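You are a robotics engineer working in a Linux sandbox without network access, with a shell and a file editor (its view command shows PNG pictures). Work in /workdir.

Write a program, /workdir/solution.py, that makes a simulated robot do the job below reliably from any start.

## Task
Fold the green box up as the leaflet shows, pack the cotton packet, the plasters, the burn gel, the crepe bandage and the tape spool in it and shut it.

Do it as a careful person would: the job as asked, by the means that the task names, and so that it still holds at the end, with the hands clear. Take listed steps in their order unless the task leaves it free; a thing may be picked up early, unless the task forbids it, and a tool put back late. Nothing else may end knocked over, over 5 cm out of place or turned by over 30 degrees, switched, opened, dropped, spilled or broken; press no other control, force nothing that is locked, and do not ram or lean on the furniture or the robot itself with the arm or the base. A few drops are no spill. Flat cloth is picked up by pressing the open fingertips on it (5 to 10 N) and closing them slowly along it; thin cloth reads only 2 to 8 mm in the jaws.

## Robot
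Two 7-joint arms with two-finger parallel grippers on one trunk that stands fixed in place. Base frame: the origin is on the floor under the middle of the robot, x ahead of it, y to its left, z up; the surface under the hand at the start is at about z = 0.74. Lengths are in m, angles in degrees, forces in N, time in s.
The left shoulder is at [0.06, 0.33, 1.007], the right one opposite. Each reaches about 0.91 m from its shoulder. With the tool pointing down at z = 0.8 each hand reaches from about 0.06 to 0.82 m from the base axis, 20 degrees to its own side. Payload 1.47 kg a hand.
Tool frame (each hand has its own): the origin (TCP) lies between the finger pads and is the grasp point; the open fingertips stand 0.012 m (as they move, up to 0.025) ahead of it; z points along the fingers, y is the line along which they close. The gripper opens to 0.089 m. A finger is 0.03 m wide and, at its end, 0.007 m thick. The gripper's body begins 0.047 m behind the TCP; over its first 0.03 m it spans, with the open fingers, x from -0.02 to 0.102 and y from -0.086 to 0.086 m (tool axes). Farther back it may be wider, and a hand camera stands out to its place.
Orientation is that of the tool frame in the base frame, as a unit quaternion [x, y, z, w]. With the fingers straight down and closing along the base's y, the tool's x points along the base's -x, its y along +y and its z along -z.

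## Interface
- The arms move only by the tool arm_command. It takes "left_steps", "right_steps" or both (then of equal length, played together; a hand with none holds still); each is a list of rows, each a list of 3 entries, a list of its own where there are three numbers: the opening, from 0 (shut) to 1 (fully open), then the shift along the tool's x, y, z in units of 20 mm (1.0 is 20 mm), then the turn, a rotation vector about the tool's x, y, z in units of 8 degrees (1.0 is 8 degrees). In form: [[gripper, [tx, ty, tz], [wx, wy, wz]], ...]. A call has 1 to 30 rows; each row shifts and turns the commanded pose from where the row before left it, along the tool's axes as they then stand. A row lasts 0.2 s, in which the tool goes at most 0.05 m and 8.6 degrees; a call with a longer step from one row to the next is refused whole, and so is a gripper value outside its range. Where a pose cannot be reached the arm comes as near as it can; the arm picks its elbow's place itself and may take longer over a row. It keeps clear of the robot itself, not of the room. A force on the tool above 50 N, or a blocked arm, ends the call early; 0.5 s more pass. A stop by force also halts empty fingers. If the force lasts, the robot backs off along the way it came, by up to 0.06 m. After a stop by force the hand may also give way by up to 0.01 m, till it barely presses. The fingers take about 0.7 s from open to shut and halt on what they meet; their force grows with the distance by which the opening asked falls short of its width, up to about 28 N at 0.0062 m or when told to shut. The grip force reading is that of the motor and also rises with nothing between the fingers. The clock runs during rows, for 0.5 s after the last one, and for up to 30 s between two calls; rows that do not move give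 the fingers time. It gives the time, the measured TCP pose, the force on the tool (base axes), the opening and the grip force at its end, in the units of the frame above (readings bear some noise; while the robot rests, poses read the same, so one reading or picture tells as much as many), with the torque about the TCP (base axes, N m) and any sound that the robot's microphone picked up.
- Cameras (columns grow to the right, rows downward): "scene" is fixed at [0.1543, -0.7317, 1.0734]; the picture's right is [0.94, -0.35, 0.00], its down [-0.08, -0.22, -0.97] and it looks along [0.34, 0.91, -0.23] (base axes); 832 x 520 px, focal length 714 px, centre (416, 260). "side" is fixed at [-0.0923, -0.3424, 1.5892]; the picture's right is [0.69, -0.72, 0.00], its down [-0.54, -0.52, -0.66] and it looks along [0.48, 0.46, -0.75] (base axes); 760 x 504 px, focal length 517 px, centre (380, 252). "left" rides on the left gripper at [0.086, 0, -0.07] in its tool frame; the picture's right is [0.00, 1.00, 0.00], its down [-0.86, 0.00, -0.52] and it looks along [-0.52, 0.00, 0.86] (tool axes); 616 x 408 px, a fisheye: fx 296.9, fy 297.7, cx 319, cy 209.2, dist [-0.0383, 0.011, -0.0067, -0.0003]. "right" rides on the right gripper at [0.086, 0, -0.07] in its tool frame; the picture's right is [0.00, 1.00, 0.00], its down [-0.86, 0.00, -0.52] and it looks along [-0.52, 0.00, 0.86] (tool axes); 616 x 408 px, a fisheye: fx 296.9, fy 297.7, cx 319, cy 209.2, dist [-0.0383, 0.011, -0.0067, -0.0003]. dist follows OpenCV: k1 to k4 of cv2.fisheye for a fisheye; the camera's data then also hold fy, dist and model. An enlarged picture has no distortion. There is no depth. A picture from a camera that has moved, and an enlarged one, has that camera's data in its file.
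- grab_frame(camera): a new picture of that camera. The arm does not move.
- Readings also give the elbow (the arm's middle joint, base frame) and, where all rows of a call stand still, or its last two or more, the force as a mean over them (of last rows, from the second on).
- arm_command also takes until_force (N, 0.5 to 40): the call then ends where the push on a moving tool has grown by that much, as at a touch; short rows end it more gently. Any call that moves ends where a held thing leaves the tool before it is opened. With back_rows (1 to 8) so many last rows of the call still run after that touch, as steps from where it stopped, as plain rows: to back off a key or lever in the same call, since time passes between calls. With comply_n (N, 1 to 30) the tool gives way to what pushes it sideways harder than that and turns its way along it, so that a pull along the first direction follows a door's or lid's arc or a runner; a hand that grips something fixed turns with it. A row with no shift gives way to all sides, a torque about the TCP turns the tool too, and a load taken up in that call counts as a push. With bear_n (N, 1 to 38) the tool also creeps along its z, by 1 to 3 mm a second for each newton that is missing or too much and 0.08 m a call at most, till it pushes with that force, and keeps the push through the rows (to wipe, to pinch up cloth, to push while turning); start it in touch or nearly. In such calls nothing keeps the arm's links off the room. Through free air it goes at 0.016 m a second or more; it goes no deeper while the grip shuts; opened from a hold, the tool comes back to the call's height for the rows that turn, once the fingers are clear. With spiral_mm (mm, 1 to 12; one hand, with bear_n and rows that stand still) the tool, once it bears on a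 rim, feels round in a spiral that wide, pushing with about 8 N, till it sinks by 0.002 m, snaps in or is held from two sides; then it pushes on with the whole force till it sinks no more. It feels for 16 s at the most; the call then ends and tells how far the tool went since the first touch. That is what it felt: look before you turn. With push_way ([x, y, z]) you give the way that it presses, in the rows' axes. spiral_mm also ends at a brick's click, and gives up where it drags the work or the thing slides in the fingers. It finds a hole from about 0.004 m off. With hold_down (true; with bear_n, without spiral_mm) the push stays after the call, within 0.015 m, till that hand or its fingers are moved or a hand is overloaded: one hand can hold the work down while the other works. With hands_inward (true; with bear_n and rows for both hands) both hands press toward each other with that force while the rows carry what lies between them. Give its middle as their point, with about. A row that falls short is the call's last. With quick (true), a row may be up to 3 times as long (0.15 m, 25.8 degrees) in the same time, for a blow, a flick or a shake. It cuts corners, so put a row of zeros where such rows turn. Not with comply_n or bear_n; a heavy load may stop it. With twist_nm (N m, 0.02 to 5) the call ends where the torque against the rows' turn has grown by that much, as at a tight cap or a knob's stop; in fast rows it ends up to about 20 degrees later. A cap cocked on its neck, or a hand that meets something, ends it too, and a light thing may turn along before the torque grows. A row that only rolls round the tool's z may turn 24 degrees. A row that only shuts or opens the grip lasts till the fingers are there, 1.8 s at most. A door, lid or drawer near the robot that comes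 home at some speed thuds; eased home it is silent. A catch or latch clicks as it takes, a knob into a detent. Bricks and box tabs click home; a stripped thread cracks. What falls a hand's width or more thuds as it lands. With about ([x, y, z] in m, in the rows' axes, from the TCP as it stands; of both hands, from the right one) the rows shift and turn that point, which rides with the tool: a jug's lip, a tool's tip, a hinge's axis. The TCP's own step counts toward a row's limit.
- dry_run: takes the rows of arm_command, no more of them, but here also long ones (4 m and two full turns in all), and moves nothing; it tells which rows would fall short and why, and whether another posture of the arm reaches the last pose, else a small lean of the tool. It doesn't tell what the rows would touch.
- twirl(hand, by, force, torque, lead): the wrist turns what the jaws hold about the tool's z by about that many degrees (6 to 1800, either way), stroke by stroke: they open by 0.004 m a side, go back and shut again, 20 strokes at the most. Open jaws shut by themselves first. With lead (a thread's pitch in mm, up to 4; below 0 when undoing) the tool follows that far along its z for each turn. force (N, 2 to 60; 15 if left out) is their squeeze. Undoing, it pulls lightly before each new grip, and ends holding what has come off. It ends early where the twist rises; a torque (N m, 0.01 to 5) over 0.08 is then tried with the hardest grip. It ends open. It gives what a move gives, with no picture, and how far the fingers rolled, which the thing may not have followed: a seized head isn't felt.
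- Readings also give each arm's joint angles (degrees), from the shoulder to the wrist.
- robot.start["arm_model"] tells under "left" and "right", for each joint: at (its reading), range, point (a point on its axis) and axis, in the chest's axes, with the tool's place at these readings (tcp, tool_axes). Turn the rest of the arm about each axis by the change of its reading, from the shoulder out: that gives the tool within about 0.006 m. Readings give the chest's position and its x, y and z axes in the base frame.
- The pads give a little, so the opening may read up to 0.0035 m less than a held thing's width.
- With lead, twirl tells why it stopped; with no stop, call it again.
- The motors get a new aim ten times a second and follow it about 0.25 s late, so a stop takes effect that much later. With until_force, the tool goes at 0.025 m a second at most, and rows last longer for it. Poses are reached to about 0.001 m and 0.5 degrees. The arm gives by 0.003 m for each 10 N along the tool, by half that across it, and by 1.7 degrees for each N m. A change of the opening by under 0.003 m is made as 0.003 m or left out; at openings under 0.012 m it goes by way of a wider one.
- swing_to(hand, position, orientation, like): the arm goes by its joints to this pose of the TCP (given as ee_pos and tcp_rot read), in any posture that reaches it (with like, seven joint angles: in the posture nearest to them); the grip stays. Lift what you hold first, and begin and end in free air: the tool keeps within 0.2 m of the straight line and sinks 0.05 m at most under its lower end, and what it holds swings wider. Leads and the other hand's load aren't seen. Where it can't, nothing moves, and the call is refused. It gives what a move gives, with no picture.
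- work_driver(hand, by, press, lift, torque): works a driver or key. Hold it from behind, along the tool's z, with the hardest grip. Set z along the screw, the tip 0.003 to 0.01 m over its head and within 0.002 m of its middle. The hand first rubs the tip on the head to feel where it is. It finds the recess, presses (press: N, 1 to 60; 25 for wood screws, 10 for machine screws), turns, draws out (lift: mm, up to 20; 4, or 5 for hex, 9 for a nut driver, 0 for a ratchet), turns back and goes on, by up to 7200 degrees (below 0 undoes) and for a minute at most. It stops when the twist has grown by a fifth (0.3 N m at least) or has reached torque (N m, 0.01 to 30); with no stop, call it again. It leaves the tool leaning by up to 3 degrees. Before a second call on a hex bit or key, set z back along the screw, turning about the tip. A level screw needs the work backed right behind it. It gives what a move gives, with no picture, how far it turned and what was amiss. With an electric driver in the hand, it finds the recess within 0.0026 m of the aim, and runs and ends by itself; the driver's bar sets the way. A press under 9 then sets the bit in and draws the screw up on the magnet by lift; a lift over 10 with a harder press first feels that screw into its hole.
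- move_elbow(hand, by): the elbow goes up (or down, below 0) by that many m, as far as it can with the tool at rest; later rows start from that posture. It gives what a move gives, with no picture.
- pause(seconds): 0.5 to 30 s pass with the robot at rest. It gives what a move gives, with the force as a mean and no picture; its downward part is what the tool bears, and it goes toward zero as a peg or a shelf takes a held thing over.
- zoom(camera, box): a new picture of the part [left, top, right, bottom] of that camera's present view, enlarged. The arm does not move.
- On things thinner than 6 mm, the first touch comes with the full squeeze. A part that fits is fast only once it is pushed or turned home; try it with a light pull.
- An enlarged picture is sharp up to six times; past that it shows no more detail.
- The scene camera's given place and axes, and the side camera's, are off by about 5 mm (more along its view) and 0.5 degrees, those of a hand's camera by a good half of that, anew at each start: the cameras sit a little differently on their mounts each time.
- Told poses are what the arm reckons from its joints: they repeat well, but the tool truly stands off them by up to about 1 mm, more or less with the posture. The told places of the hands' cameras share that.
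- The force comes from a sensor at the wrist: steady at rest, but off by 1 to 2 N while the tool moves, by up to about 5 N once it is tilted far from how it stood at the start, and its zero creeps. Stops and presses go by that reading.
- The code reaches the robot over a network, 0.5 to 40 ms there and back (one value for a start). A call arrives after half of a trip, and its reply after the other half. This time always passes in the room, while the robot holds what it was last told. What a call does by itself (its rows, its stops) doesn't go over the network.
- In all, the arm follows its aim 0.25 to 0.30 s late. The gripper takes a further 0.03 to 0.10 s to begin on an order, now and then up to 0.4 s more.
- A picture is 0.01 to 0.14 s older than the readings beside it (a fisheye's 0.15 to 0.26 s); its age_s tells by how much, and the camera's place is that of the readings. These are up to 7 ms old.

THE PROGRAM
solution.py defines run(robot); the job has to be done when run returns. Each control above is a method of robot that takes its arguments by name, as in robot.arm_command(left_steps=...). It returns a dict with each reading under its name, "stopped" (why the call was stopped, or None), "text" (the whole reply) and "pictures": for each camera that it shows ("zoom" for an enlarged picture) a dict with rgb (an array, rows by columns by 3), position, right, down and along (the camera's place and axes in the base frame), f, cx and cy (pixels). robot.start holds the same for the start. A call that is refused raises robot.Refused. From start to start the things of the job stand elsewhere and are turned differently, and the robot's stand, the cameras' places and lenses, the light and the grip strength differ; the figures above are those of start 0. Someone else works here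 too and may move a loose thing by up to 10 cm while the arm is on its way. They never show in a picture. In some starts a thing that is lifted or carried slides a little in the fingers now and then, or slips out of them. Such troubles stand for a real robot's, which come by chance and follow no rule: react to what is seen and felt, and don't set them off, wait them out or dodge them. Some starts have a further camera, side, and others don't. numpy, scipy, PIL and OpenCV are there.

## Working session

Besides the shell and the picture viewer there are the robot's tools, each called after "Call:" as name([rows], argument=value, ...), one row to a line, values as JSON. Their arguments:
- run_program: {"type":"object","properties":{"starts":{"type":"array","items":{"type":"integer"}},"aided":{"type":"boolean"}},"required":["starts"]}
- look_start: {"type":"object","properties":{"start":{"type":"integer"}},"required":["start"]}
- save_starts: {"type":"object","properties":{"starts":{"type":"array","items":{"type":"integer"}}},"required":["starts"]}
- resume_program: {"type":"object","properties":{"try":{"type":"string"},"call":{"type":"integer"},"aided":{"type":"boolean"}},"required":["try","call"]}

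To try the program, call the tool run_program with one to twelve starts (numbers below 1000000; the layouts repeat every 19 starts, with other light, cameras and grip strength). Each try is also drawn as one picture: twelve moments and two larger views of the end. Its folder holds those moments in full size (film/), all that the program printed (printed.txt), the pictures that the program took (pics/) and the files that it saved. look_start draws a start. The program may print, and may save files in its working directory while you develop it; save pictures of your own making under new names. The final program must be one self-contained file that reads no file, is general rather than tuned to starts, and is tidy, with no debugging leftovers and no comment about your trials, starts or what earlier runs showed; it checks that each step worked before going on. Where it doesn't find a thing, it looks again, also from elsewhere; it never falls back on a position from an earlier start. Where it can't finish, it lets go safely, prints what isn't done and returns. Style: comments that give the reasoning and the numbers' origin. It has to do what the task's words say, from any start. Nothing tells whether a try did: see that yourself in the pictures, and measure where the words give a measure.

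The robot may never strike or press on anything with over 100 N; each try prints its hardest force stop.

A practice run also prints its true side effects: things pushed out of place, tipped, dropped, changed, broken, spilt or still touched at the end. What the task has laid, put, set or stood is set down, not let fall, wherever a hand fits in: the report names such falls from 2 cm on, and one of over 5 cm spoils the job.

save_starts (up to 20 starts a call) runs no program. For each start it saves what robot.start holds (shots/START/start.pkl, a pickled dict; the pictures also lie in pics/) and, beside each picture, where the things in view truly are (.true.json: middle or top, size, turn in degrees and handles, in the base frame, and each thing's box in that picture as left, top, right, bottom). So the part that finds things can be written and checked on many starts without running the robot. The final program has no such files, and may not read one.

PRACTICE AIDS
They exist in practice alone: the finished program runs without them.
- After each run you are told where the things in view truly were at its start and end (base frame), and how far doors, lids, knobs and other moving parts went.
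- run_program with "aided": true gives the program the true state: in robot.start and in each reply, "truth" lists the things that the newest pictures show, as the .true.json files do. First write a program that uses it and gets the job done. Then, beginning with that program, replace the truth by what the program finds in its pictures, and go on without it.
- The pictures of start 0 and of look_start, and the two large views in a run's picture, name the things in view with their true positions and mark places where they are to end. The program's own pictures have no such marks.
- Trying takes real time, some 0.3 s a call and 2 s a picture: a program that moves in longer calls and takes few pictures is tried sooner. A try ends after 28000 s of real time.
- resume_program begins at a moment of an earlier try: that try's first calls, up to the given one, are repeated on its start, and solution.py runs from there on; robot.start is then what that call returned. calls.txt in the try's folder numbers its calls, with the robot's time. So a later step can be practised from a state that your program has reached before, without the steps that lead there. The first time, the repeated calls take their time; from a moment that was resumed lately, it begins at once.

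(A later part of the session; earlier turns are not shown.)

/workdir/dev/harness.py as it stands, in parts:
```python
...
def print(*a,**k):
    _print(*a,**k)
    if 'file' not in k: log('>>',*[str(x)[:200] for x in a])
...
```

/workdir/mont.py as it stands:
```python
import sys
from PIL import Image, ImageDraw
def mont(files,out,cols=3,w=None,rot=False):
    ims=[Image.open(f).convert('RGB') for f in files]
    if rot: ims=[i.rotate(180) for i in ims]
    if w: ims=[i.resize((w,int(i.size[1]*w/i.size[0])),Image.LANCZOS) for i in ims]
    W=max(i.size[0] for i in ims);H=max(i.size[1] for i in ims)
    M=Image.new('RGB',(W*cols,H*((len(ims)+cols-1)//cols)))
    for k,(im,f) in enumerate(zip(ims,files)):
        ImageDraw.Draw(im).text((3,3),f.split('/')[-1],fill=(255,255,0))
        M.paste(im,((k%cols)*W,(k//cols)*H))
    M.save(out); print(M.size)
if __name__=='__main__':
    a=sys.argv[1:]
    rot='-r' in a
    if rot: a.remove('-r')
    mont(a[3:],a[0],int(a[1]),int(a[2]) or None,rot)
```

```bash
cd /workdir; cat src/p6*.py
```

```text
# ---------------------------------------------------------------------------------------------------------------
# Folding. A crease keeps about two thirds of what it is bent beyond 11 degrees, so a wall that is to stand
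# upright by itself is bent to about 160 degrees and held there for a while. The pads grip the card too well to
# slide on it, so every fingertip follows the arc of the spot that it touches.

# Places (x, y, yaw) to which the box is brought so that both arms reach the panels that come next.
PLACE = ("x", "y", "yaw")
FOR_SIDES, FOR_FRONT, FOR_BACK, FOR_PACKING = (400, 205, -14), (435, 175, -7), (265, 195, -2), (390, 155, 0)


class Crease:
    """Poses for the pad of an open hand's outer finger, in the upright plane across a crease."""

    def __init__(self, point, bearing, yaw):
        self.point, self.out, self.yaw = np.array(point), heading(bearing), yaw
        self.outer = np.sign(tool_axes(yaw)[:2, 1] @ self.out)

    def pad(self, out, z, lean=3, opening=OPEN):
        return pose(*(self.point + self.out * out), z, self.yaw, lean * self.out, opening, (0, self.outer * opening / 2, 0))


def front_point(wall, top, distance):
    """(u, z) of the point that far beyond the front wall's upper crease, with its two creases at these angles."""
    return np.array([-HALF_DEPTH, CARD / 2]) + (WALL * heading(wall) + distance * heading(wall + top)) * (-1, 1)


def tipped_point(u, z, angle):
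    """(u, z) of a point of the tray when the tray is tipped up about the back wall's crease."""
    return np.array([HALF_DEPTH, CARD / 2]) + about_z(-angle)[:2, :2] @ (u - HALF_DEPTH, z - CARD / 2)


def far_pad(u, z, lean, opening, v=0):
    """The left hand with its jaws along u, leaning toward the robot, and the tip of its far pad at (u, z)."""
    return pose(u, v, z, 270, (-lean, 0), opening, (0, opening / 2, 0))


class Folder(Bench):
    def insist(self, what, step, *arguments, tries=3):
        """Repeat a step, which returns whether its result is right, till it is."""
        for _ in range(tries):
            try:
                if step(*arguments):
                    return
                print(f"Not right yet: {what}.")
            except Mishap as mishap:
                print(f"Trouble with {what}: {mishap}")
                self.withdraw()
        raise GiveUp(f"{what} failed")

    def withdraw(self):
        """Release whatever the jaws pinch and lift both hands straight up."""
        loose = {hand: shifted(self.here(hand), opening=min(self.arms.width(hand) + 12, OPEN)) for hand in HANDS}
        self.move_both(loose)
        self.travel(loose)

    def check(self, *doubts):
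        """Lift both hands off the card and look at what it does by itself."""
        self.travel({hand: self.aim(hand) for hand in HANDS})
        self.look(doubts)

    def is_at(self, place):
        return np.hypot(self.state["x"] - place[0], self.state["y"] - place[1]) < 10 and abs(self.state["yaw"] - place[2]) < 3

    def take_along(self, hands, place):
        """Move the hands that have hold of the box so that the box comes to this place."""
        held, ways = {hand: self.aim(hand) for hand in hands}, {hand: [] for hand in hands}
        for between in blend([self.state[key] for key in PLACE], place, 4):
            self.state.update(zip(PLACE, between))
            for hand in hands:
                ways[hand].append(self.to_base(held[hand]))
        self.arms.move(ways, speed=80, turn=15, carrying=True)

    def drag_blank(self, place):
        """The fingertips grip the card better than the table does, and two hands far apart can turn it as well."""
        contacts = {LEFT: pose(160, 50, CARD, OUTWARD), RIGHT: pose(-20, -120, CARD, -AHEAD)}
        self.approach({hand: shifted(contact, z=12) for hand, contact in contacts.items()})
        for hand, contact in contacts.items():
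            self.hold(hand, contact, 8)
        self.take_along(HANDS, place)
        for hand in HANDS:
            self.let_go(hand)
        self.check()
        return self.is_at(place)

    def slide_box(self, place):
        """Take the standing right side between the jaws and slide the box by it."""
        grip = pose(0, -HALF_WIDTH, 32, -AHEAD, opening=30)
        self.approach({LEFT: watching(LEFT), RIGHT: grip})
        self.move(RIGHT, shifted(grip, opening=0))
        self.take_along([RIGHT], place)
        self.move(RIGHT, shifted(self.aim(RIGHT), opening=30))
        self.check()
        return self.is_at(place)

    def lift_edge(self, hand, crease, length, angle, push):
        """Raise a flat panel by friction: a pad presses its cut edge toward the crease and rises with it.

        No fingertip gets under card that lies flat. Returns the radius at which the pad is aimed in the end.
        """
        for _ in range(4):
            radius, reached = length - 6, 0
            self.move(hand, [crease.pad(length + 8, 12), crease.pad(length + 8, -1.5), crease.pad(radius, -1.5),
                             crease.pad(radius, 3)], speed=40)
            for step in (np.degrees(3 / length), *np.linspace(0, angle, 5)[1:]):
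                pressed = self.force(hand) @ (*(crease.out * cosd(reached)), sind(reached))
                if pressed < 2 and reached > 5:
                    break
                radius, reached = max(length - 24, radius - np.clip(0.6 * (push - pressed), -2, 5)), step
                sag = np.clip(self.aim(hand)[2] - self.here(hand)[2], 0, 5)
                self.move(hand, crease.pad(radius * cosd(step), radius * sind(step) + sag), speed=40)
            if self.force(hand)[:2] @ crease.out > 2 and reached == angle:
                return radius
            self.move(hand, [crease.pad(*(length + 8) * heading(reached)), crease.pad(length + 8, 0.6 * length * sind(reached)),
                             crease.pad(length + 8, 8)], speed=100)
        raise Mishap("the card's edge slips off the pad")

    def loosen(self, hand, crease, length, angle, push):
        """Lift a panel and let it down again: its edge then stays about a fingertip's height off the table."""
        radius = self.lift_edge(hand, crease, length, angle, push)
        way = [crease.pad(*r * heading(share * angle)) for share, r in ((0.75, radius + 6), (0.5, length - 2), (0.3, length + 3))]
        self.move(hand, [*way, crease.pad(length + 7, 8)], speed=40)

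    def bend_up(self, name, hand, crease, length, contact, lift, bend, seconds):
        """Fold a panel up from the table to the angle bend, while the other hand presses at contact."""
        self.approach({hand: crease.pad(length + 8, 15), -hand: shifted(contact, z=17)})
        self.hold(-hand, contact, 27)
        if self.state[name] < 15:
            self.loosen(hand, crease, length, lift, 10)
        arc = [crease.pad(*(0.78 * length * heading(a) + (0, CARD / 2)), np.interp(a, [0, 30], [25, 30]),
                          np.interp(a, [50, 110], [OPEN, 30])) for a in (*range(10, bend, 15), bend)]
        self.expect({name: 0.65 * (bend - 15)}, 5)
        self.move(hand, [crease.pad(length + 5, 5, 25), *arc], speed=60)
        self.arms.pause(seconds)
        self.move(hand, [crease.pad(-20, length - 8, 30, 30), crease.pad(20, length + 11, 20, 30)], speed=80)
        self.let_go(-hand)

    def raise_side(self, hand):
        name, ears = f"{SIDE[hand]} side", [f"{SIDE[hand]} {end} ear" for end in ("front", "back")]
        contact = pose(0, -55 if hand == LEFT else 35, CARD, -hand * OUTWARD, (0, -hand * 21))
        self.bend_up(name, hand, Crease((0, hand * HALF_WIDTH), hand * 90, hand * AHEAD), SIDE_WALL, contact, 42, 163, 10)
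        self.expect(dict.fromkeys(ears, -35), 5)  # bending a side so far splays its ears outward
        self.check([{name: a, **dict.fromkeys(ears, e)} for a in range(0, 121, 10) for e in (0, -35)])
        return 80 < self.state[name] < 110

    def swing_ear(self, hand, end, contact, force):
        """Sweep an ear inward with the shut fingers, 46 mm from its upright crease; end is -1 in front, 1 behind."""
        def beside(angle):
            along, behind = heading(angle) * (end, -hand), heading(angle)[::-1] * (end, hand)
            tips = np.array([end * EAR_HINGE, hand * (HALF_WIDTH + 1.2)]) + 46 * along + 16.5 * behind
            return pose(*tips, 10, hand * AHEAD, 8 * behind)  # 16.5 mm is the radius of the shut fingers

        name = f"{SIDE[hand]} {'back' if end > 0 else 'front'} ear"
        self.approach({hand: beside(-60), -hand: shifted(contact, z=17)})
        self.hold(-hand, contact, force)
        self.move(hand, [beside(a) for a in np.linspace(-45, 168, 15)], speed=80)
        self.arms.pause(1)
        self.move(hand, [beside(a) for a in np.linspace(150, 80, 4)], speed=100)
        self.let_go(-hand)
        self.expect({name: 89}, 4)
        if end < 0:
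            self.expect({f"{SIDE[hand]} side": 86}, 4)
        self.check([{name: a} for a in range(-45, 76, 15)])
        return self.state[name] > 70

    def fold_front_ear(self, hand):
        return self.swing_ear(hand, -1, pose(30, -hand * 33, CARD, -hand * OUTWARD, (5, -hand * 20)), 20)

    def fold_back_ear(self, hand):
        if hand == LEFT:
            return self.swing_ear(hand, 1, pose(160, -70, CARD, -AHEAD, (0, -15)), 27)
        return self.swing_ear(hand, 1, pose(215, 45, CARD, OUTWARD, (0, 21)), 27)

    def square_sides(self):
        """Folding the ears has pushed the sides outward, which lifts the ears into the inner wall's way."""
        def beside(v):
            return {hand: pose(0, hand * (v + 15), 30, 90 + 180 * hand, (0, 4 * hand), OPEN) for hand in HANDS}

        self.approach(beside(HALF_WIDTH + 19))
        self.move_both(beside(HALF_WIDTH), speed=30)
        self.move_both(beside(HALF_WIDTH + 14))
        self.expect({"left side": 91, "right side": 91}, 4)
        self.check()
        return all(87 < self.state[f"{SIDE[hand]} side"] < 100 for hand in HANDS)

    FLOOR_HOLD = pose(55, -25, CARD, -90, (22, -10))  # the right hand, leaning away from the front wall
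    FRONT, STRIP = Crease((-HALF_DEPTH, 0), 180, 270), WALL_TOP + INNER_WALL
    FRONT_DOUBTS = [{"front wall": a, "wall top": b} for a in range(0, 91, 10) for b in range(0, 111, 12)]

    def front_edge(self):
        return front_point(self.state["front wall"], self.state["wall top"], self.STRIP)

    def lift_front(self):
        """Curl the front strip up by its edge, so far that the edge stays a finger's length over the table."""
        length = WALL + self.STRIP

        def at_edge(wall, top, back=0):
            u, z = front_point(wall, top, self.STRIP - 2.5)
            return self.FRONT.pad(-HALF_DEPTH - u - 4 + back, z - 2)  # 4 mm deep keeps the pad pressing

        self.approach({LEFT: self.FRONT.pad(length + 7, 15), RIGHT: shifted(self.FLOOR_HOLD, z=17)})
        self.hold(RIGHT, self.FLOOR_HOLD, 27)
        self.loosen(LEFT, self.FRONT, length, 32, 10)
        self.lift_edge(LEFT, self.FRONT, length, 26, 8)
        self.expect({"front wall": 17, "wall top": 22}, 6)
        self.move(LEFT, [at_edge(*w) for w in ((16, 42), (22, 55), (36, 52))], speed=40)
        self.arms.pause(2)
        self.move(LEFT, [at_edge(22, 40, 4), at_edge(17, 25, 18)], speed=80)
        self.let_go(RIGHT)
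        self.check(self.FRONT_DOUBTS)
        return self.front_edge()[1] > 35

    def crease_front(self):
        """Push the strip near its edge: the front wall rises till it meets the ears, then the rest folds over."""
        def pushing(wall, top, back=0):
            lean, opening = np.interp(wall + top, [90, 150], [3, 15]), np.interp(wall + top, [90, 150], [OPEN, 30])
            if wall + top < 90:  # the strip still overhangs, so its edge bears on the pad
                u, z = front_point(wall, top, self.STRIP) - (0, 12)
            else:
                u, z = front_point(wall, top, self.STRIP - 12)
            return self.FRONT.pad(-HALF_DEPTH - u + back, z, lean, opening)

        wall, top = self.state["front wall"], self.state["wall top"]
        self.approach({LEFT: pushing(wall, top, 14), RIGHT: shifted(self.FLOOR_HOLD, z=17)})
        self.hold(RIGHT, self.FLOOR_HOLD, 27)
        wall, top = self.state["front wall"], self.state["wall top"] + 10  # under load the upper creases give by 10
        self.expect({"front wall": 50, "wall top": 40}, 6)
        self.move(LEFT, [*(pushing(a, top) for a in np.linspace(wall + 5, 91, 8)),
                         *(pushing(91, b) for b in np.linspace(top, 80, 6)[1:])], speed=50, turn=20)
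        self.arms.pause(4)
        self.move(LEFT, [pushing(80, 68), pushing(65, 55), pushing(50, 40, 4), pushing(50, 40, 16)], speed=80)
        self.let_go(RIGHT)
        self.check(self.FRONT_DOUBTS)
        return self.state["front wall"] > 38 and self.state["wall top"] > 28

    def roll_front(self):
        """Roll the inner wall over the ears, pinch it flat against the front wall and press its tabs home."""
        def rolling(wall, bend, lean, radius):
            """The far fingertip on the inner wall, with the two upper creases bent by that much together."""
            top = np.interp(bend, [0, 77, 102, 146], [0, 67, 72, 98])  # the first crease's share
            u, z = front_point(wall, top, WALL_TOP) + about_z(-wall - bend)[:2, :2] @ (-radius, -CARD / 2)
            if wall + bend + lean < 180:  # the back of the tip touches, 7 mm nearer to the edge than its pad
                return pose(u - 7 * cosd(wall + bend), 0, z + 7 * sind(wall + bend), 270, (-lean, 0), 64, (0, 32 + 7, 0))
            span = u + HALF_DEPTH + CARD / 2  # the near finger stays just outside the front wall
            return far_pad(u, z, lean, max(span / cosd(lean), span * cosd(lean) + (z - 54) * sind(lean)) + 2)

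        def at_rest():
            return self.state["front wall"], self.state["wall top"] + self.state["inner wall"]

        self.approach({LEFT: shifted(rolling(*at_rest(), 10, 39), u=-14, z=4), RIGHT: shifted(self.FLOOR_HOLD, z=17)})
        self.hold(RIGHT, self.FLOOR_HOLD, 27)
        wall, bend = at_rest()
        way = [rolling(*w) for w in np.linspace((wall, bend, 10, 39), (91, bend + 16, 25, 42), 7)]
        way += [rolling(91, b, np.interp(b, [75, 110, 130, 152], [25, 14, 4, -6]), 42) for b in np.linspace(bend + 24, 158, 11)]
        self.move(LEFT, way, speed=40, turn=20)

        # Pinched low down, the tabs are driven over the floor to their slots; pinched higher, they jam on it.
        z = min(self.here(LEFT)[2], 18)
        for u, lean in ((-68, 6), (-71, 3), (-73, 0)):
            self.move(LEFT, pose(u, 0, z, 270, (lean, 0)), speed=25, turn=15)
        flat = self.arms.width(LEFT) < 13  # three layers of card; a jammed wall reads 16 or more

        # The inner finger keeps the wall pressed flat while the jaws open, and drags it down into the slots.
        u, _, z = self.here(LEFT)[:3] + (0.1 * self.force(LEFT)[0], 0, 0)
        self.move(LEFT, [pose(u - 3.5, 0, z, 270, opening=4), pose(u - 6.5, 0, z, 270, opening=15)], speed=15)
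        self.move(LEFT, pose(u - 6.5, 0, z - 7, 270, opening=15), speed=20)
        self.move(LEFT, pose(u, 0, z - 3, 270, opening=26))
        self.move(LEFT, pose(u, 0, 66, 270, opening=26))
        if flat:
            self.move(LEFT, [pose(u, 0, 66, 270), pose(u, 0, 62, 270)])
            self.move(LEFT, pose(u + 2, 0, WALL - 8, 270), speed=30)  # 11 mm under the wall's top makes about 27 N
        self.let_go(LEFT)
        self.let_go(RIGHT)
        self.expect({"front wall": 90, "wall top": 92, "inner wall": 87})
        self.expect({"left side": 91, "right side": 91}, 1)
        self.check([{"front wall": 51, "wall top": a, "inner wall": b} for a, b in ((40, 0), (45, 15), (55, 35), (55, 60))])
        return flat and self.state["front wall"] > 82

    def tip_tray(self):
        """Fold the back crease by tipping the tray up, so that lid and wings still lie flat for their turn."""
        def against(angle, depth):
            u, z = tipped_point(-HALF_DEPTH - CARD / 2 + depth, 33, angle)
            return pose(u, -45, z, -AHEAD, (-4, -min(15, angle / 4)), OPEN, (15, 0, 0))

        contact = pose(215, 45, CARD, OUTWARD, (0, 21))
        self.approach({LEFT: shifted(contact, z=17), RIGHT: against(0, -10)})
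        self.hold(LEFT, contact, 27)
        self.move(RIGHT, against(0, 4), speed=60)
        self.move(RIGHT, [against(a, np.interp(a, [50, 89], [4, 2])) for a in np.linspace(0, 89, 10)], speed=60)
        self.arms.pause(8)
        self.move(RIGHT, [against(*w) for w in ((80, 2), (70, 1), (60, 0), (52, -2), (52, -25))], speed=60)
        self.let_go(LEFT)
        self.state["tipped"] = 1
        self.expect({"back wall": 42})
        self.check([{"back wall": a} for a in range(0, 61, 6)])
        return self.state["back wall"] > 30

    def raise_wing(self, hand):
        name = f"{SIDE[hand]} wing"
        contact = pose(215, -65 if hand == LEFT else 45, CARD, -hand * OUTWARD, (0, -hand * 21))
        self.bend_up(name, hand, Crease((215, hand * WING_HINGE), hand * 90, hand * AHEAD), WING, contact, 48, 154, 10)
        self.check([{name: a} for a in range(0, 121, 10)])
        return 87 < self.state[name] < 105  # a wing that leans outward would land on the side wall

    def raise_flap(self):
        """Only to about 55 degrees: its spring against the inner wall is all that will keep the lid shut."""
        contact = pose(195, -38, CARD, -OUTWARD, (-5, -20))
        self.bend_up("flap", LEFT, Crease((FLAP_HINGE, 38), 0, 270), FLAP, contact, 48, 105, 1)
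        self.check([{"flap": a} for a in range(0, 91, 10)])
        return self.state["flap"] > 42

    def lower_tray(self, place):
        """Slide the tipped box to its place by the right side, and turn the tray back onto its floor."""
        def grip(angle, opening=0):
            u, z = tipped_point(0, 32, angle)
            return pose(u, -HALF_WIDTH, z, -AHEAD, (angle - 15, 0), opening)

        angle = self.state["back wall"] * self.state["tipped"]
        self.approach({LEFT: watching(LEFT), RIGHT: grip(angle, 34)})
        self.move(RIGHT, grip(angle))
        self.take_along([RIGHT], place)
        self.move(RIGHT, [grip(a) for a in np.linspace(angle, 0, 5)[1:]], speed=60, turn=20, carrying=True)
        self.move(RIGHT, shifted(self.aim(RIGHT), opening=34))
        self.state["tipped"] = 0
        self.expect({"back wall": 39})
        self.expect({"lid": 0}, 1)
        self.check()
        return self.is_at(place)

    def fold(self):
        """The leaflet's steps, up to where the lid goes down."""
        self.insist("bringing the blank into reach", self.drag_blank, FOR_SIDES)
        for hand in HANDS:
            self.insist(f"raising the {SIDE[hand]} side", self.raise_side, hand)
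        self.insist("bringing the front into reach", self.slide_box, FOR_FRONT)
        for hand in (RIGHT, LEFT):
            self.insist(f"folding in the {SIDE[hand]} front ear", self.fold_front_ear, hand)
        self.insist("squaring the sides", self.square_sides)
        self.insist("lifting the front strip", self.lift_front)
        self.insist("creasing the front wall", self.crease_front)
        self.insist("locking the inner wall", self.roll_front)
        self.insist("bringing the back into reach", self.slide_box, FOR_BACK)
        for hand in HANDS:
            self.insist(f"folding in the {SIDE[hand]} back ear", self.fold_back_ear, hand)
        self.insist("folding the back wall", self.tip_tray)
        for hand in HANDS:
            self.insist(f"raising the {SIDE[hand]} wing", self.raise_wing, hand)
        self.insist("creasing the flap", self.raise_flap)
        self.insist("setting the tray down", self.lower_tray, FOR_PACKING)
```

```bash
cd /workdir; cat dev/harness.py; cat st.sh mv.sh sm.py last.sh ed.py; cat dev/film.py dev/short.py
```

```text
# ======================= development harness =======================
import json, time
LOG=open('log.txt','w'); MOVES=open('moves.txt','w'); STEPS=open('steps.txt','w'); LOOKS=open('looks.txt','w')
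RESUME=None; STOP_AFTER=None; TRIES=None; SNAP=(); ERR=None
def fmt(*a): return ' '.join(str(np.round(x,1).tolist()) if isinstance(x,(np.ndarray,float,np.floating)) else str(x) for x in a).replace(', ',',').replace('-0.0,','0,').replace('.0,',',').replace('.0]',']')
def log(*a): print(fmt(*a),file=LOG,flush=True); print(fmt(*a),file=MOVES,flush=True)
_print=print
def print(*a,**k):
    _print(*a,**k)
    if 'file' not in k: log('>>',*[str(x)[:200] for x in a])
AB=lambda n:''.join(w[0] for w in n.split()).upper() if ' ' in n else n.upper()
TN=lambda n:'green box '+n.replace('wing','lid wing').replace('flap','lid flap')
def plain(x):
    if isinstance(x,dict): return {k:plain(v) for k,v in x.items()}
    if isinstance(x,(list,tuple)): return type(x)(plain(v) for v in x)
    return x.tolist() if hasattr(x,'tolist') else x
class Spy:
    def __init__(s,r): s.r=r; s.start=r.start; s.Refused=r.Refused; s.n=0; s.T={}; s.seen={}; s.job=None; s.note(r.start); s.low={}; s.moved={}
    def note(s,r):
        for t in r.get('truth',[]):
            o=s.T.get(t['name'])
            if o and 'centre' in t and 'centre' in o and (t['name'] in GOODS or t['name'] in ('goods board',)):
                d=np.subtract(t['centre'],o['centre'])*1000
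                if np.abs(d).max()>12: _print(fmt('   moved',t['name'],d,t.get('tilt')),file=MOVES,flush=True)
            s.T[t['name']]=t; s.seen[t['name']]=s.n
    def __getattr__(s,name):
        def call(**k):
            r=getattr(s.r,name)(**k); s.n+=1; s.note(r); j=s.job
            if name in('arm_command','swing_to') and j:
                old=j.arms.reading; j.arms.reading=r; out=[]
                for h in HANDS:
                    q=np.array(r[SIDE[h]+'_joint angles']); m=np.minimum(q-[-175,-116,-175,-3,-175,-95,-175],np.array([175,118,175,181,175,178,175])-q)
                    a=j.arms.aim[h]; j.arms.aim[h]=np.r_[a[:6],k[SIDE[h]+'_steps'][-1][0]*OPEN if SIDE[h]+'_steps' in k else a[6]]
                    if SIDE[h]+'_steps' in k or k.get('hand')==SIDE[h]: out+=[SIDE[h][0].upper(),j.here(h)[:3],'F',j.force(h),f"g{j.arms.width(h):.1f}/{r[SIDE[h]+'_grasp_force']}",'J'+str(q.round().astype(int).tolist())]
                    elif np.abs(j.force(h)).max()>3: out+=['other',j.force(h),'J'+str(q.round().astype(int).tolist())]
                    j.arms.aim[h]=a
                    if (m<[12,12,12,2,12,12,12]).any() and s.low.get(h)!=j.k: s.low[h]=j.k; log('JOINT',s.n,SIDE[h],q.round())
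                j.arms.reading=old
                for n in PANELS:
                    t=s.T.get(TN(n),{}).get('now')
                    if t is not None and abs(t-s.moved.get(n,0))>2.5: out.append(f'{AB(n)}={t:.0f}'); s.moved[n]=t
                t=s.T.get('green box',{})
                if 'centre' in t:
                    b=np.r_[np.array(t['centre'])*1000-(0,0,741),t['yaw']+90]
                    if np.abs(b-s.moved.get('box',0)).max()>1.5: out+=['box',b]; s.moved['box']=b
                _print(fmt(f'#{s.n}',r['clock'],*out,(r['stopped'] or '')[11:70]),file=MOVES,flush=True)
            if r.get('heard'): log('   heard',s.n,r['heard'])
            return r
        return call
_view=Arms.view
def view(s,hand):
    v=_view(s,hand); v.n=s.robot.n; v.poses={h:s.measured(h) for h in HANDS}; j=s.robot.job
    _print(repr(plain(dict(n=v.n,hand=hand,k=j.k,poses=v.poses,state=j.state,creases=j.creases,eye=v.eye,truth={n:{**t,'age':v.n-s.robot.seen[n]} for n,t in s.robot.T.items()}))),file=LOOKS,flush=True)
    return v
Arms.view=view
_fit=fit; AGREE=[0]
def fit(*a,**k):
    r=_fit(*a,**k); AGREE[0]=r[1]; return r
class Done(Exception): pass
class Dev(Packer):
    k=0
    def report(s,tag):
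        r=s.arms.robot; T=r.T; st=s.state; out=[]; fr=panel_frames(st)
        if 'green box' in T and 'centre' in T['green box']:
            E=[fr['floor'][1]-np.array(T['green box']['centre'])*1000] if r.n-r.seen['green box']<4 else []
            for n in ('back wall','front wall','left side','right side')[:1 if st['tipped'] else 4]:
                if r.n-r.seen.get(TN(n),-9)<4 and 'pivot' in T[TN(n)]: E.append(fr[n][0][:,:2]@PANELS[n][1]+fr[n][1]-np.array(T[TN(n)]['pivot'])*1000)
            if E: out+=['err',np.r_[np.mean(E,0)[:2],st['yaw']-T['green box']['yaw']-90]]
        for n in PANELS:
            t=T.get(TN(n),{}).get('now') if r.n-r.seen.get(TN(n),-9)<4 else None
            if abs(st[n]-s.la.get(n,0))>4 or (t is not None and abs(t-st[n])>4): out.append(f"{AB(n)}={st[n]:.0f}"+(f"({t:.0f})" if t is not None else '')); s.la[n]=st[n]
        log(' ',tag,r.n,np.array([st['x'],st['y'],st['yaw']]).round(),f'q{AGREE[0]:.2f}',*out)
    def look(s,*a,**k):
        try: super().look(*a,**k)
        finally: s.report('look')
        if ERR is not None:
            for key,e in zip(('x','y','yaw'),ERR): s.state[key]+=e
    def find_blank(s):
        if RESUME: return
        super().find_blank(); s.report('blank'); log('  mounts',np.array([s.state[k] for k in MOUNTS]))
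    def travel(s,g):
        if not RESUME or s.k>=RESUME['k']: super().travel(g)
    def snap(s,name,cams=('scene','side'),rad=220):
        r=s.arms.robot; ims=[]
        for c in cams:
            try: p=r.start['pictures'].get(c) or r.grab_frame(camera=c)['pictures'][c]
            except r.Refused: continue
            d=s.to_base(pose(30,0,40,0))[:3]/1000-p['position']; z=d@p['along']
            x,y=p['cx']+p['f']*(d@p['right'])/z,p['cy']+p['f']*(d@p['down'])/z; q=p['f']*rad/1000/z; H,W=p['rgb'].shape[:2]
            i=r.zoom(camera=c,box=[int(b) for b in (max(x-q,0),max(y-q*.7,0),min(x+q,W),min(y+q*.7,H))])['pictures']['zoom']['rgb']
            ims.append(cv2.resize(i,(int(i.shape[1]*400/i.shape[0]),400),interpolation=cv2.INTER_AREA))
        cv2.imwrite(f's{r.n:03d}_{name}.jpg',((np.hstack(ims)[...,::-1]/255.)**0.65*255).astype(np.uint8))
    def insist(s,what,step,*a,**k):
        s.k+=1
        if RESUME and s.k<RESUME['k']: return
        if STOP_AFTER and s.k>STOP_AFTER: raise Done
        extra={n:v for n,v in vars(s).items() if n not in('arms','views','la','k')}
        _print(repr(plain(dict(k=s.k,what=what,n=s.arms.robot.n,aim=s.arms.aim,zero=s.arms.zero,extra=extra))),file=STEPS,flush=True)
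        log(s.k,what,'#%d'%s.arms.robot.n,'t%.0f'%s.arms.reading['clock'])
        if TRIES: k['tries']=TRIES
        try: super().insist(what,step,*a,**k)
        except GiveUp: s.snap('fail'); raise
        if s.k in SNAP: s.snap(str(s.k))
_run=run; _Packer=Packer
def run(robot):
    global Packer
    spy=Spy(robot)
    def make(r):
        j=Dev(r); j.la={}; spy.job=j
        if RESUME:
            vars(j).update(RESUME['extra']); spy.n=RESUME['n']
            j.arms.aim={h:np.array(v) for h,v in RESUME['aim'].items()}; j.arms.zero={h:np.array(v) for h,v in RESUME['zero'].items()}
        return j
    Packer=make; t0=time.time()
    try: _run(spy)
    except Done: pass
    log('end',spy.n,'real %.0f'%(time.time()-t0))
#!/bin/bash
# st.sh run step [lines]: the moves of one step
d=$(ls -d /workdir/runs/$1* | head -1); awk -v k=$2 '/^[0-9]+ /{on=($1==k)} on' $d/moves.txt | sed 's/ J\[[^]]*\]//g; s/^\(#[0-9]*\) [0-9.]* /\1 /' | cut -c1-200 | head -${3:-100}
#!/bin/bash
# mv.sh run from to [j]
d=$(ls -d /workdir/runs/$1* | head -1); awk -v a=$2 -v b=$3 '/^#/{n=substr($1,2)+0} n>=a&&n<=b' $d/moves.txt | if [ -z "$4" ]; then sed 's/ J\[[^]]*\]//g'; else cat; fi | cut -c1-230
"""sm.py run : one compact summary per start"""
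import sys,glob,re,numpy as np
for d in sorted(glob.glob(f'/workdir/runs/{sys.argv[1]}*'),key=lambda d:int(d.split('start')[1])):
    L=open(d+'/log.txt').read().split('\n'); k=0; out=[]; E=[]; Q=[]
    for l in L:
        if m:=re.match(r'(\d+) \w',l): k=int(m[1])
        if m:=re.search(r'(\d+) \[.*?\] q([\d.]+)(?: err (\[.*?\]))?',l):
            Q.append((float(m[2]),int(m[1])))
            if m[3]: e=eval(m[3]); E.append((round(float(np.hypot(*e[:2])),1),int(m[1])))
        if l.startswith('JOINT'): out.append(f'{k}:J'+l[6:].replace('left','L').replace('right','R').replace(' ',''))
        elif l.startswith('>>') and 'folded,packed' not in l: out.append(f'{k}:'+l[3:15])
        elif 'heard' in l and not (k==10 and 'click,click' in l): out.append(f'{k}:'+l.strip())
    print(d.split('_')[-1],'OK' if any('folded,packed' in l for l in L) else 'FAIL','err',np.mean([e[0] for e in E]).round(1) if E else '',max(E,default=''),'q',min(Q,default=''),L[-2],*out)
#!/bin/bash
d=$(ls -d /workdir/runs/* | tail -1); echo $d; cat $d/log.txt;  ls $d/s*.jpg >/dev/null 2>&1 && python3 /workdir/mont.py /tmp/a.png ${1:-1} ${2:-1200} $d/s*.jpg
"""usage in python: from ed import sub; sub('p6',old,new)"""
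import glob
def sub(part,old,new,count=1):
    f=glob.glob(f'/workdir/src/{part}*.py')[0] if part[0]=='p' else part
    s=open(f).read(); assert s.count(old)>=1,('missing',old[:60]); assert count!=1 or s.count(old)==1,('many',old[:60])
    open(f,'w').write(s.replace(old,new))
def redef(part,name,new):
    """replace a def (method or function) by new text"""
    import re
    f=glob.glob(f'/workdir/src/{part}*.py')[0]; s=open(f).read()
    m=re.search(rf'^( *)def {name}\(.*?\n(?=\n+(?! {{0,}}\n) {{0,4}}\S|\Z)' if re.search(rf'^    def {name}\(',s,re.M) else rf'^()def {name}\(.*?\n(?=\n+\S|\n*\Z)',s,re.M|re.S)
    tail=s[m.end():] or '\n\n'
    open(f,'w').write(s[:m.start()]+new.strip('\n')+'\n'+tail)
# take a hand camera picture after each move of the named step
_mv=Arms.move
def mv(s,*a,**k):
    r=_mv(s,*a,**k); R=s.robot
    if FILM[0]<=R.n<=FILM[1]:
        p=R.r.grab_frame(camera=FILM[2])['pictures'][FILM[2]]['rgb']; b=FILM[3]
        cv2.imwrite(f's{R.n:03d}.jpg',((p[b[1]:b[3],b[0]:b[2],::-1]/255.)**0.6*255).astype(np.uint8),[1,98])
    return r
Arms.move=mv
_mv=Arms.move
def mv(s,*a,**k):
    global ROWS_PER_CALL
    ROWS_PER_CALL=SHORT[2] if SHORT[0]<=s.robot.n<=SHORT[1] else 30
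    return _mv(s,*a,**k)
Arms.move=mv
```

View /workdir/start0/pics/000_side.png

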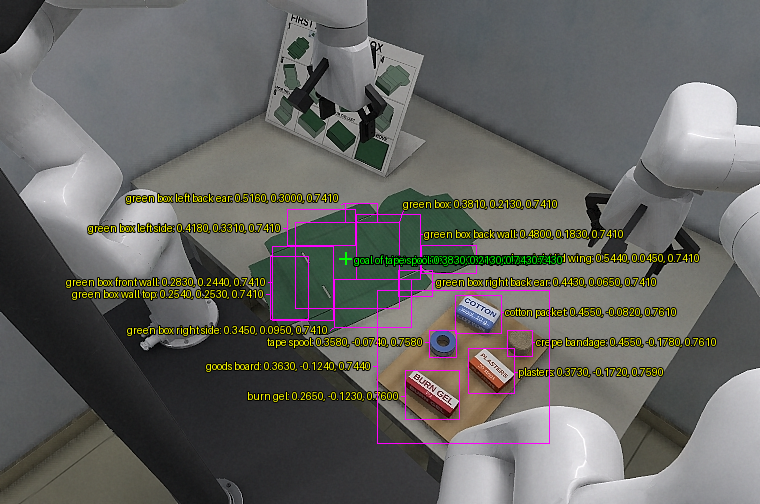

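```bash
cd /workdir; ls runs | head -8; ls runs/001*/ runs/001*/pics | head -40; ls pics | head; ./st.sh 076_start8 19; ./st.sh 076_start8 22
```

```text
002_start0
003_start0
004_start0
005_start0
006_start0
007_start0
008_start0
009_start0
19 packing the cotton packet #354 t504
#355 R [59.4,-263.4,199.4] F [-0.2,0,0.4] g88.3/0.0 
#358 R [137.8,-242.7,100.3] F [0,0.3,0.5] g88.3/0.0 
#361 R [137.5,-239.6,41.5] F [-0.3,0,0.2] g78.5/0.1 
#362 R [137.4,-240.6,8] F [0.2,-0.2,0.9] g78.5/0.3 row 9 (right hand): the force on the tool changed by as muc
#363 R [137,-239.2,20.1] F [-0.3,-0.1,0] g46.0/0.2 
>> Trouble with packing the cotton packet: the jaws shut on nothing
#364 L [0.1,239.8,201.3] F [0.1,-0.2,0.1] g88.7/0.1 R [137.4,-238.5,19.7] F [-0.3,-0.1,0.1] g58.3/0.0 
#365 L [0.1,239.8,201.3] F [0,-0.3,0] g88.7/0.1 R [136.9,-238.5,201.1] F [-0.2,-0.3,-0.1] g58.3/0.0 
#366 R [59.3,-262.3,199.6] F [0.3,-0.2,0.3] g88.7/0.1 
#369 R [134.9,-240.4,100.2] F [0.9,-0.8,0.2] g88.7/0.0 
#372 R [135.2,-240.2,41.1] F [-0.3,0.2,0] g78.1/0.1 
#373 R [135.3,-239.9,8.2] F [0.2,-0.1,0.4] g78.1/0.1 row 9 (right hand): the force on the tool changed by as muc
#374 R [135.1,-239.8,20.4] F [0,0,-0.1] g48.5/3.8 
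   moved cotton packet [-155,287,56] 0
#375 R [-19.2,46.7,76.4] F [0.1,0.2,0] g48.5/2.9 
   moved cotton packet [0,1,-31] 0
#376 R [-19.1,46.6,45] F [-0.5,0.3,0.1] g48.5/3.4 
   moved cotton packet [1,0,-32] 0
#377 R [-18.7,46.8,13] F [-0.2,-0.2,0.4] g48.5/3.7 row 9 (right hand): the force on the tool changed by as muc
#378 R [-18.8,46.2,13.2] F [-0.2,-0.3,0] g56.4/0.0 
#379 R [-18.9,46.3,83.3] F [-0.3,-0.1,-0.2] g56.4/0.0 
#380 R [0,-0.6,129.3] F [-0.3,-0.1,-0.3] g88.7/0.1 
  placed cotton packet 0.699999988079071 [-17.7,48.7,-180.3]
22 packing the crepe bandage #416 t602
#417 R [57.6,-263,201.8] F [0,0.1,0.3] g88.7/0.0 
#420 R [126.7,-337.4,102.5] F [0.5,0.1,0.3] g88.7/0.0 
#423 R [128.4,-337.6,42.2] F [0,-0.5,-0.2] g68.0/0.2 
#424 R [129.3,-338.2,8.4] F [-0.1,0.1,0] g68.0/0.1 row 10 (right hand): the force on the tool changed by as mu
#425 R [128.2,-336.9,21.2] F [-0.4,0,-0.4] g37.6/1.9 
>> Trouble with packing the crepe bandage: the jaws shut on nothing
#426 L [0.1,239.8,201.3] F [0.2,-0.1,-0.1] g88.7/0.0 R [127.5,-336.6,20.3] F [-0.1,-0.1,-0.5] g49.6/0.1 
#427 L [0.1,239.8,201.3] F [0.2,-0.2,-0.1] g88.7/0.1 R [127.3,-336.3,201.1] F [-0.1,0.1,0.1] g49.6/0.1 
#428 R [57.9,-262.3,199] F [-0.4,-0.2,0] g88.7/0.0 
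#431 R [128.5,-336.8,99.9] F [-0.1,-0.1,0] g88.7/0.1 
#434 R [128.9,-338.6,41.9] F [-0.1,0,0.1] g68.4/0.2 
#435 R [128.8,-338.3,8.2] F [-0.8,-0.1,1] g68.4/0.2 row 10 (right hand): the force on the tool changed by as mu
#436 R [128.7,-338.7,20.9] F [-0.3,0.3,-0.1] g37.2/2.7 
>> Trouble with packing the crepe bandage: the jaws shut on nothing
#437 L [0.1,239.8,201.3] F [0.2,-0.1,-0.1] g88.7/0.0 R [128.3,-338.6,20.4] F [-0.7,0.2,-0.1] g49.2/0.1 
#438 L [0.1,239.8,201.3] F [0.3,-0.1,0] g88.7/0.1 R [128.6,-339.5,201.4] F [-0.5,0.4,-0.3] g49.2/0.0 
#439 R [58.7,-264.2,199.6] F [-0.1,0,-0.4] g88.7/0.1 
#442 R [129.7,-337,100.1] F [-0.4,0.1,-0.4] g88.7/0.2 
#445 R [130.6,-338.6,42.3] F [0,0.2,0.5] g68.4/0.0 
#446 R [130.6,-338,8.1] F [-0.8,0.1,1] g68.4/0.1 row 10 (right hand): the force on the tool changed by as mu
#447 R [129.5,-338.2,20.9] F [-0.2,-0.1,-0.4] g38.0/2.1 
   moved crepe bandage [-82,384,57] 0
#448 R [47.2,46.6,77.3] F [-0.1,-0.2,0.3] g38.0/2.3 
   moved crepe bandage [0,1,-32] 0
#449 R [47.4,46.9,46.1] F [0,0,0.1] g38.0/2.2 
   moved crepe bandage [1,-1,-31] 0
#450 R [47.9,46.6,14.2] F [-0.3,0.4,0.3] g38.0/2.6 row 9 (right hand): the force on the tool changed by as muc
#451 R [46.6,46.7,13.9] F [-0.4,0,0] g46.0/0.1 
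#452 R [47.7,46.9,84.4] F [-0.4,-0.1,-0.2] g46.0/0.1 
#453 R [-0.5,0,130.5] F [0.3,0.6,0.3] g88.7/0.1 
  placed crepe bandage 0.800000011920929 [48.6,45.6,-189.9]ls: cannot access 'runs/001*/': No such file or directory
ls: cannot access 'runs/001*/pics': No such file or directory
```

```bash
cd /workdir; ls runs/002_start0 runs/002_start0/pics | head -40; ls runs/003_start0/pics | head; find . -iname "*leaf*" | head
```

```text
runs/002_start0:
calls.txt
film
film.png
pics
printed.txt
solution.py

runs/002_start0/pics:
000_left.json
000_left.png
000_right.json
000_right.png
000_scene.json
000_scene.png
000_side.json
000_side.png
002_left.json
002_left.png
003_zoom.json
003_zoom.png
004_zoom.json
004_zoom.png
005_zoom.json
005_zoom.png
006_zoom.json
006_zoom.png
007_zoom.json
007_zoom.png
010_left.json
010_left.png
011_zoom.json
011_zoom.png
012_zoom.json
012_zoom.png
013_zoom.json
013_zoom.png
014_zoom.json
014_zoom.png
015_zoom.json
000_left.json
000_left.png
000_right.json
000_right.png
000_scene.json
000_scene.png
000_side.json
000_side.png
002_left.json
002_left.png
```

View /workdir/runs/002_start0/pics/003_zoom.png

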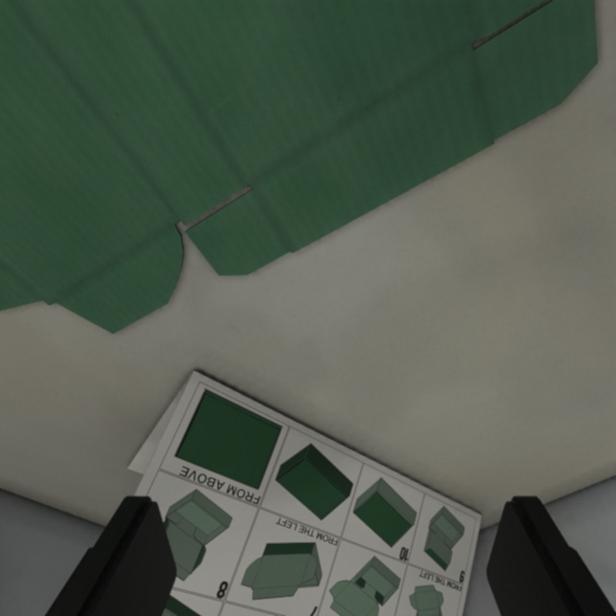

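```bash
cd /workdir; ls runs/002_start0/pics/*zoom.png; python3 mont.py /tmp/a.png 5 1400 runs/002_start0/pics/*zoom.png
```

```text
runs/002_start0/pics/003_zoom.png
runs/002_start0/pics/004_zoom.png
runs/002_start0/pics/005_zoom.png
runs/002_start0/pics/006_zoom.png
runs/002_start0/pics/007_zoom.png
runs/002_start0/pics/011_zoom.png
runs/002_start0/pics/012_zoom.png
runs/002_start0/pics/013_zoom.png
runs/002_start0/pics/014_zoom.png
runs/002_start0/pics/015_zoom.png
runs/002_start0/pics/016_zoom.png
runs/002_start0/pics/017_zoom.png
runs/002_start0/pics/020_zoom.png
runs/002_start0/pics/022_zoom.png
(7000, 4200)
```

View /tmp/a.png

```text
read_image /tmp/a.png failed: ret.returncode=1, ret.stderr=b'convert: the picture is 7000x4200 pixels; each side may be at most 4096\n'
```

```bash
cd /workdir; python3 mont.py /tmp/a.png 5 240 runs/002_start0/pics/*zoom.png
```

```text
(1200, 720)
```

View /tmp/a.png

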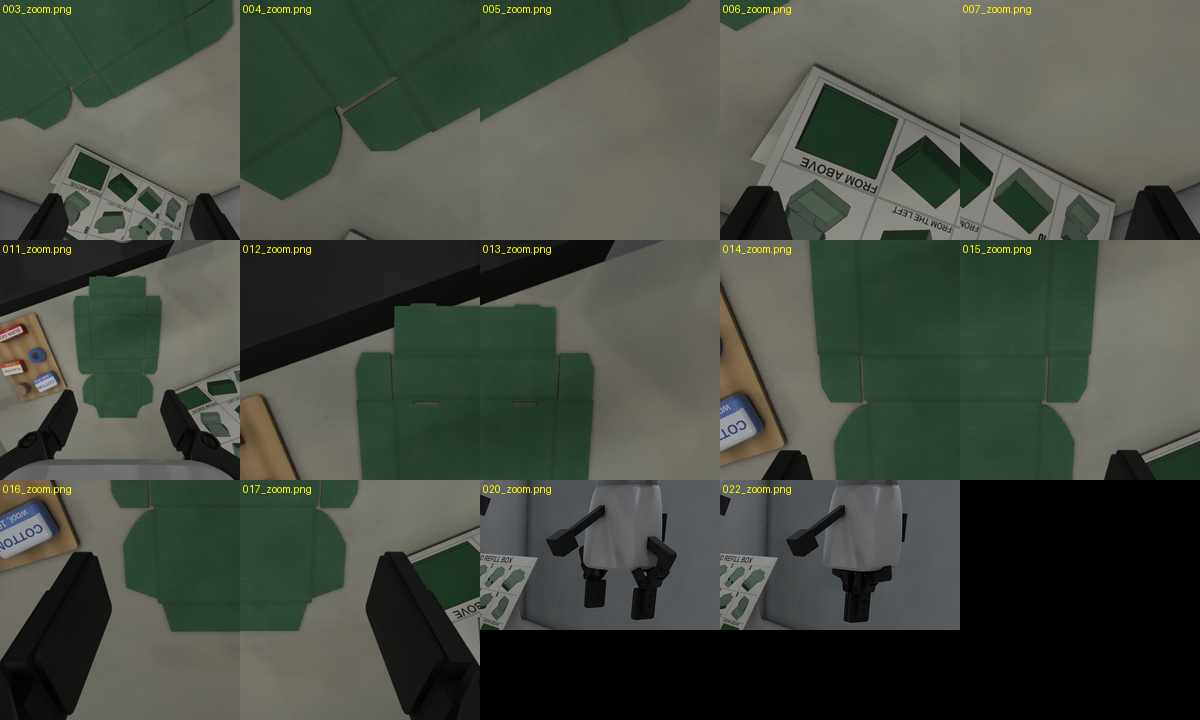

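```bash
cd /workdir; ls -d runs/00* ; ls pics; ls runs/003_start0 runs/004_start0; cp solution.py /tmp/keep.py; cat > solution.py <<'E'
import cv2, numpy as np
def run(robot):
    p=robot.start['pictures']['scene']
    d=np.array([0.63,0.42,0.84])-p['position']; z=d@p['along']
    x,y=p['cx']+p['f']*(d@p['right'])/z,p['cy']+p['f']*(d@p['down'])/z
    print(x,y)
E
cp /tmp/keep.py solution.py; grep -rl zoom runs/00*/calls.txt
```

```text
runs/002_start0
runs/003_start0
runs/004_start0
runs/005_start0
runs/006_start0
runs/007_start0
runs/008_start0
runs/009_start0
runs/003_start0:
calls.txt
film
film.png
pics
printed.txt
solution.py

runs/004_start0:
calls.txt
film
film.png
log.txt
pics
printed.txt
s01_touch.jpg
s02_lift.jpg
s03_v115.jpg
s04_v98.jpg
s05_v85.jpg
s06_v70.jpg
solution.py
runs/002_start0/calls.txt
runs/003_start0/calls.txt
runs/004_start0/calls.txt
runs/005_start0/calls.txt
runs/007_start0/calls.txt
runs/008_start0/calls.txt
runs/009_start0/calls.txt
```

View /workdir/start0/pics/000_scene.png

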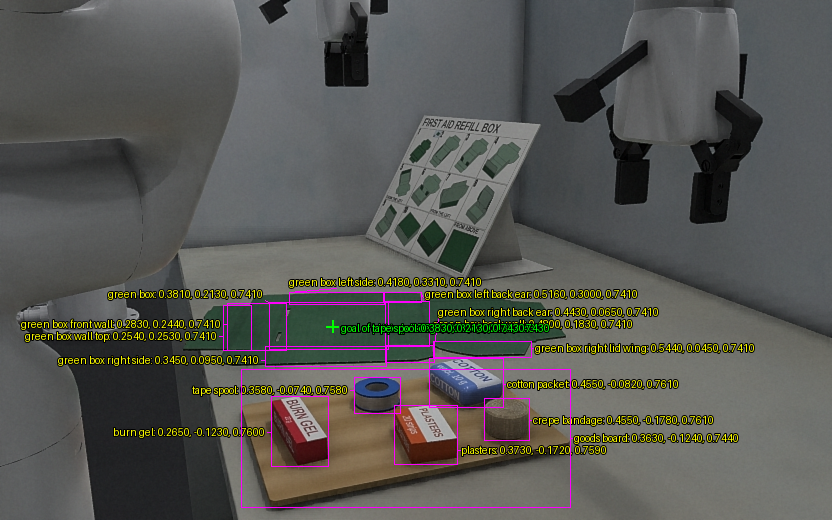

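```bash
cd /workdir; cat runs/003_start0/calls.txt | cut -c1-150 | head -30; ls runs/003_start0/pics/*zoom.png
```

```text
1 2.0 s arm_command
2 2.0 s grab_frame
3 2.1 s zoom
4 2.1 s zoom
5 2.2 s zoom
6 2.2 s zoom
7 2.3 s zoom
8 2.3 s zoom
9 5.6 s arm_command
10 5.6 s grab_frame
11 5.7 s zoom
12 5.7 s zoom
13 5.8 s zoom
14 5.8 s zoom
15 7.3 s arm_command
16 7.4 s grab_frame
17 7.4 s zoom
18 7.5 s zoom
19 7.5 s zoom
20 7.6 s zoom
21 9.7 s arm_command
22 9.8 s grab_frame
23 9.8 s zoom
24 9.9 s zoom
25 9.9 s zoom
26 10.0 s zoom
runs/003_start0/pics/003_zoom.png
runs/003_start0/pics/004_zoom.png
runs/003_start0/pics/005_zoom.png
runs/003_start0/pics/006_zoom.png
runs/003_start0/pics/007_zoom.png
runs/003_start0/pics/008_zoom.png
runs/003_start0/pics/012_zoom.png
runs/003_start0/pics/013_zoom.png
runs/003_start0/pics/014_zoom.png
runs/003_start0/pics/015_zoom.png
runs/003_start0/pics/018_zoom.png
runs/003_start0/pics/019_zoom.png
runs/003_start0/pics/020_zoom.png
runs/003_start0/pics/021_zoom.png
runs/003_start0/pics/024_zoom.png
runs/003_start0/pics/025_zoom.png
runs/003_start0/pics/026_zoom.png
runs/003_start0/pics/027_zoom.png
```

```bash
cd /workdir; python3 mont.py /tmp/a.png 6 180 runs/003_start0/pics/*zoom.png
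```

```text
(1080, 540)
```

View /tmp/a.png

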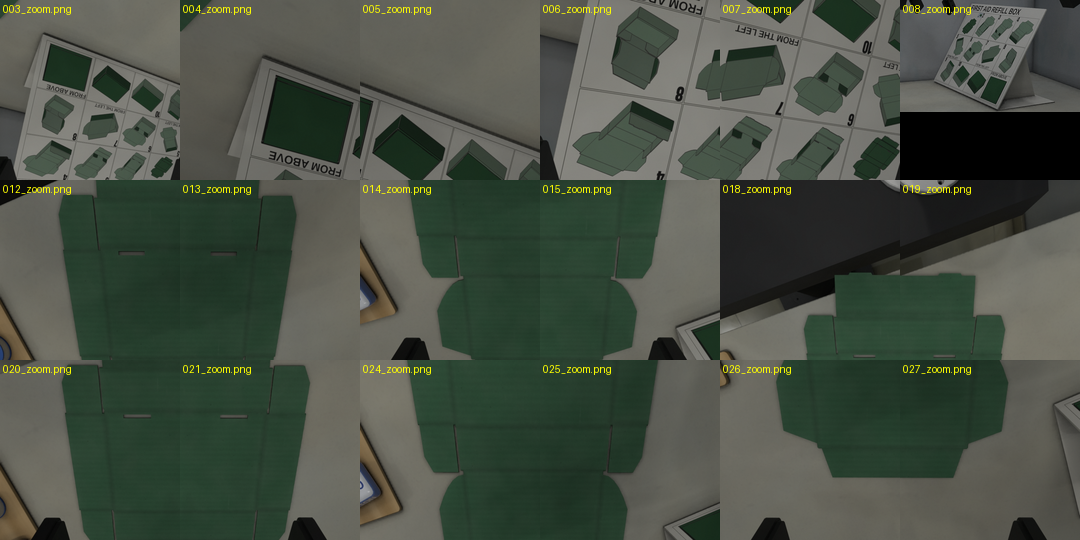

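```bash
cd /workdir; python3 -c "
import cv2,numpy as np
a=[cv2.imread(f'runs/003_start0/pics/00{i}_zoom.png')[::-1,::-1] for i in (7,6)]
b=cv2.imread('runs/003_start0/pics/008_zoom.png'); b=cv2.resize(b,(1232,int(b.shape[0]*1232/b.shape[1])))
cv2.imwrite('/tmp/a.png',((np.vstack([np.hstack(a),b])/255.)**0.7*255).astype(np.uint8))"
```

```text
(no output)
```

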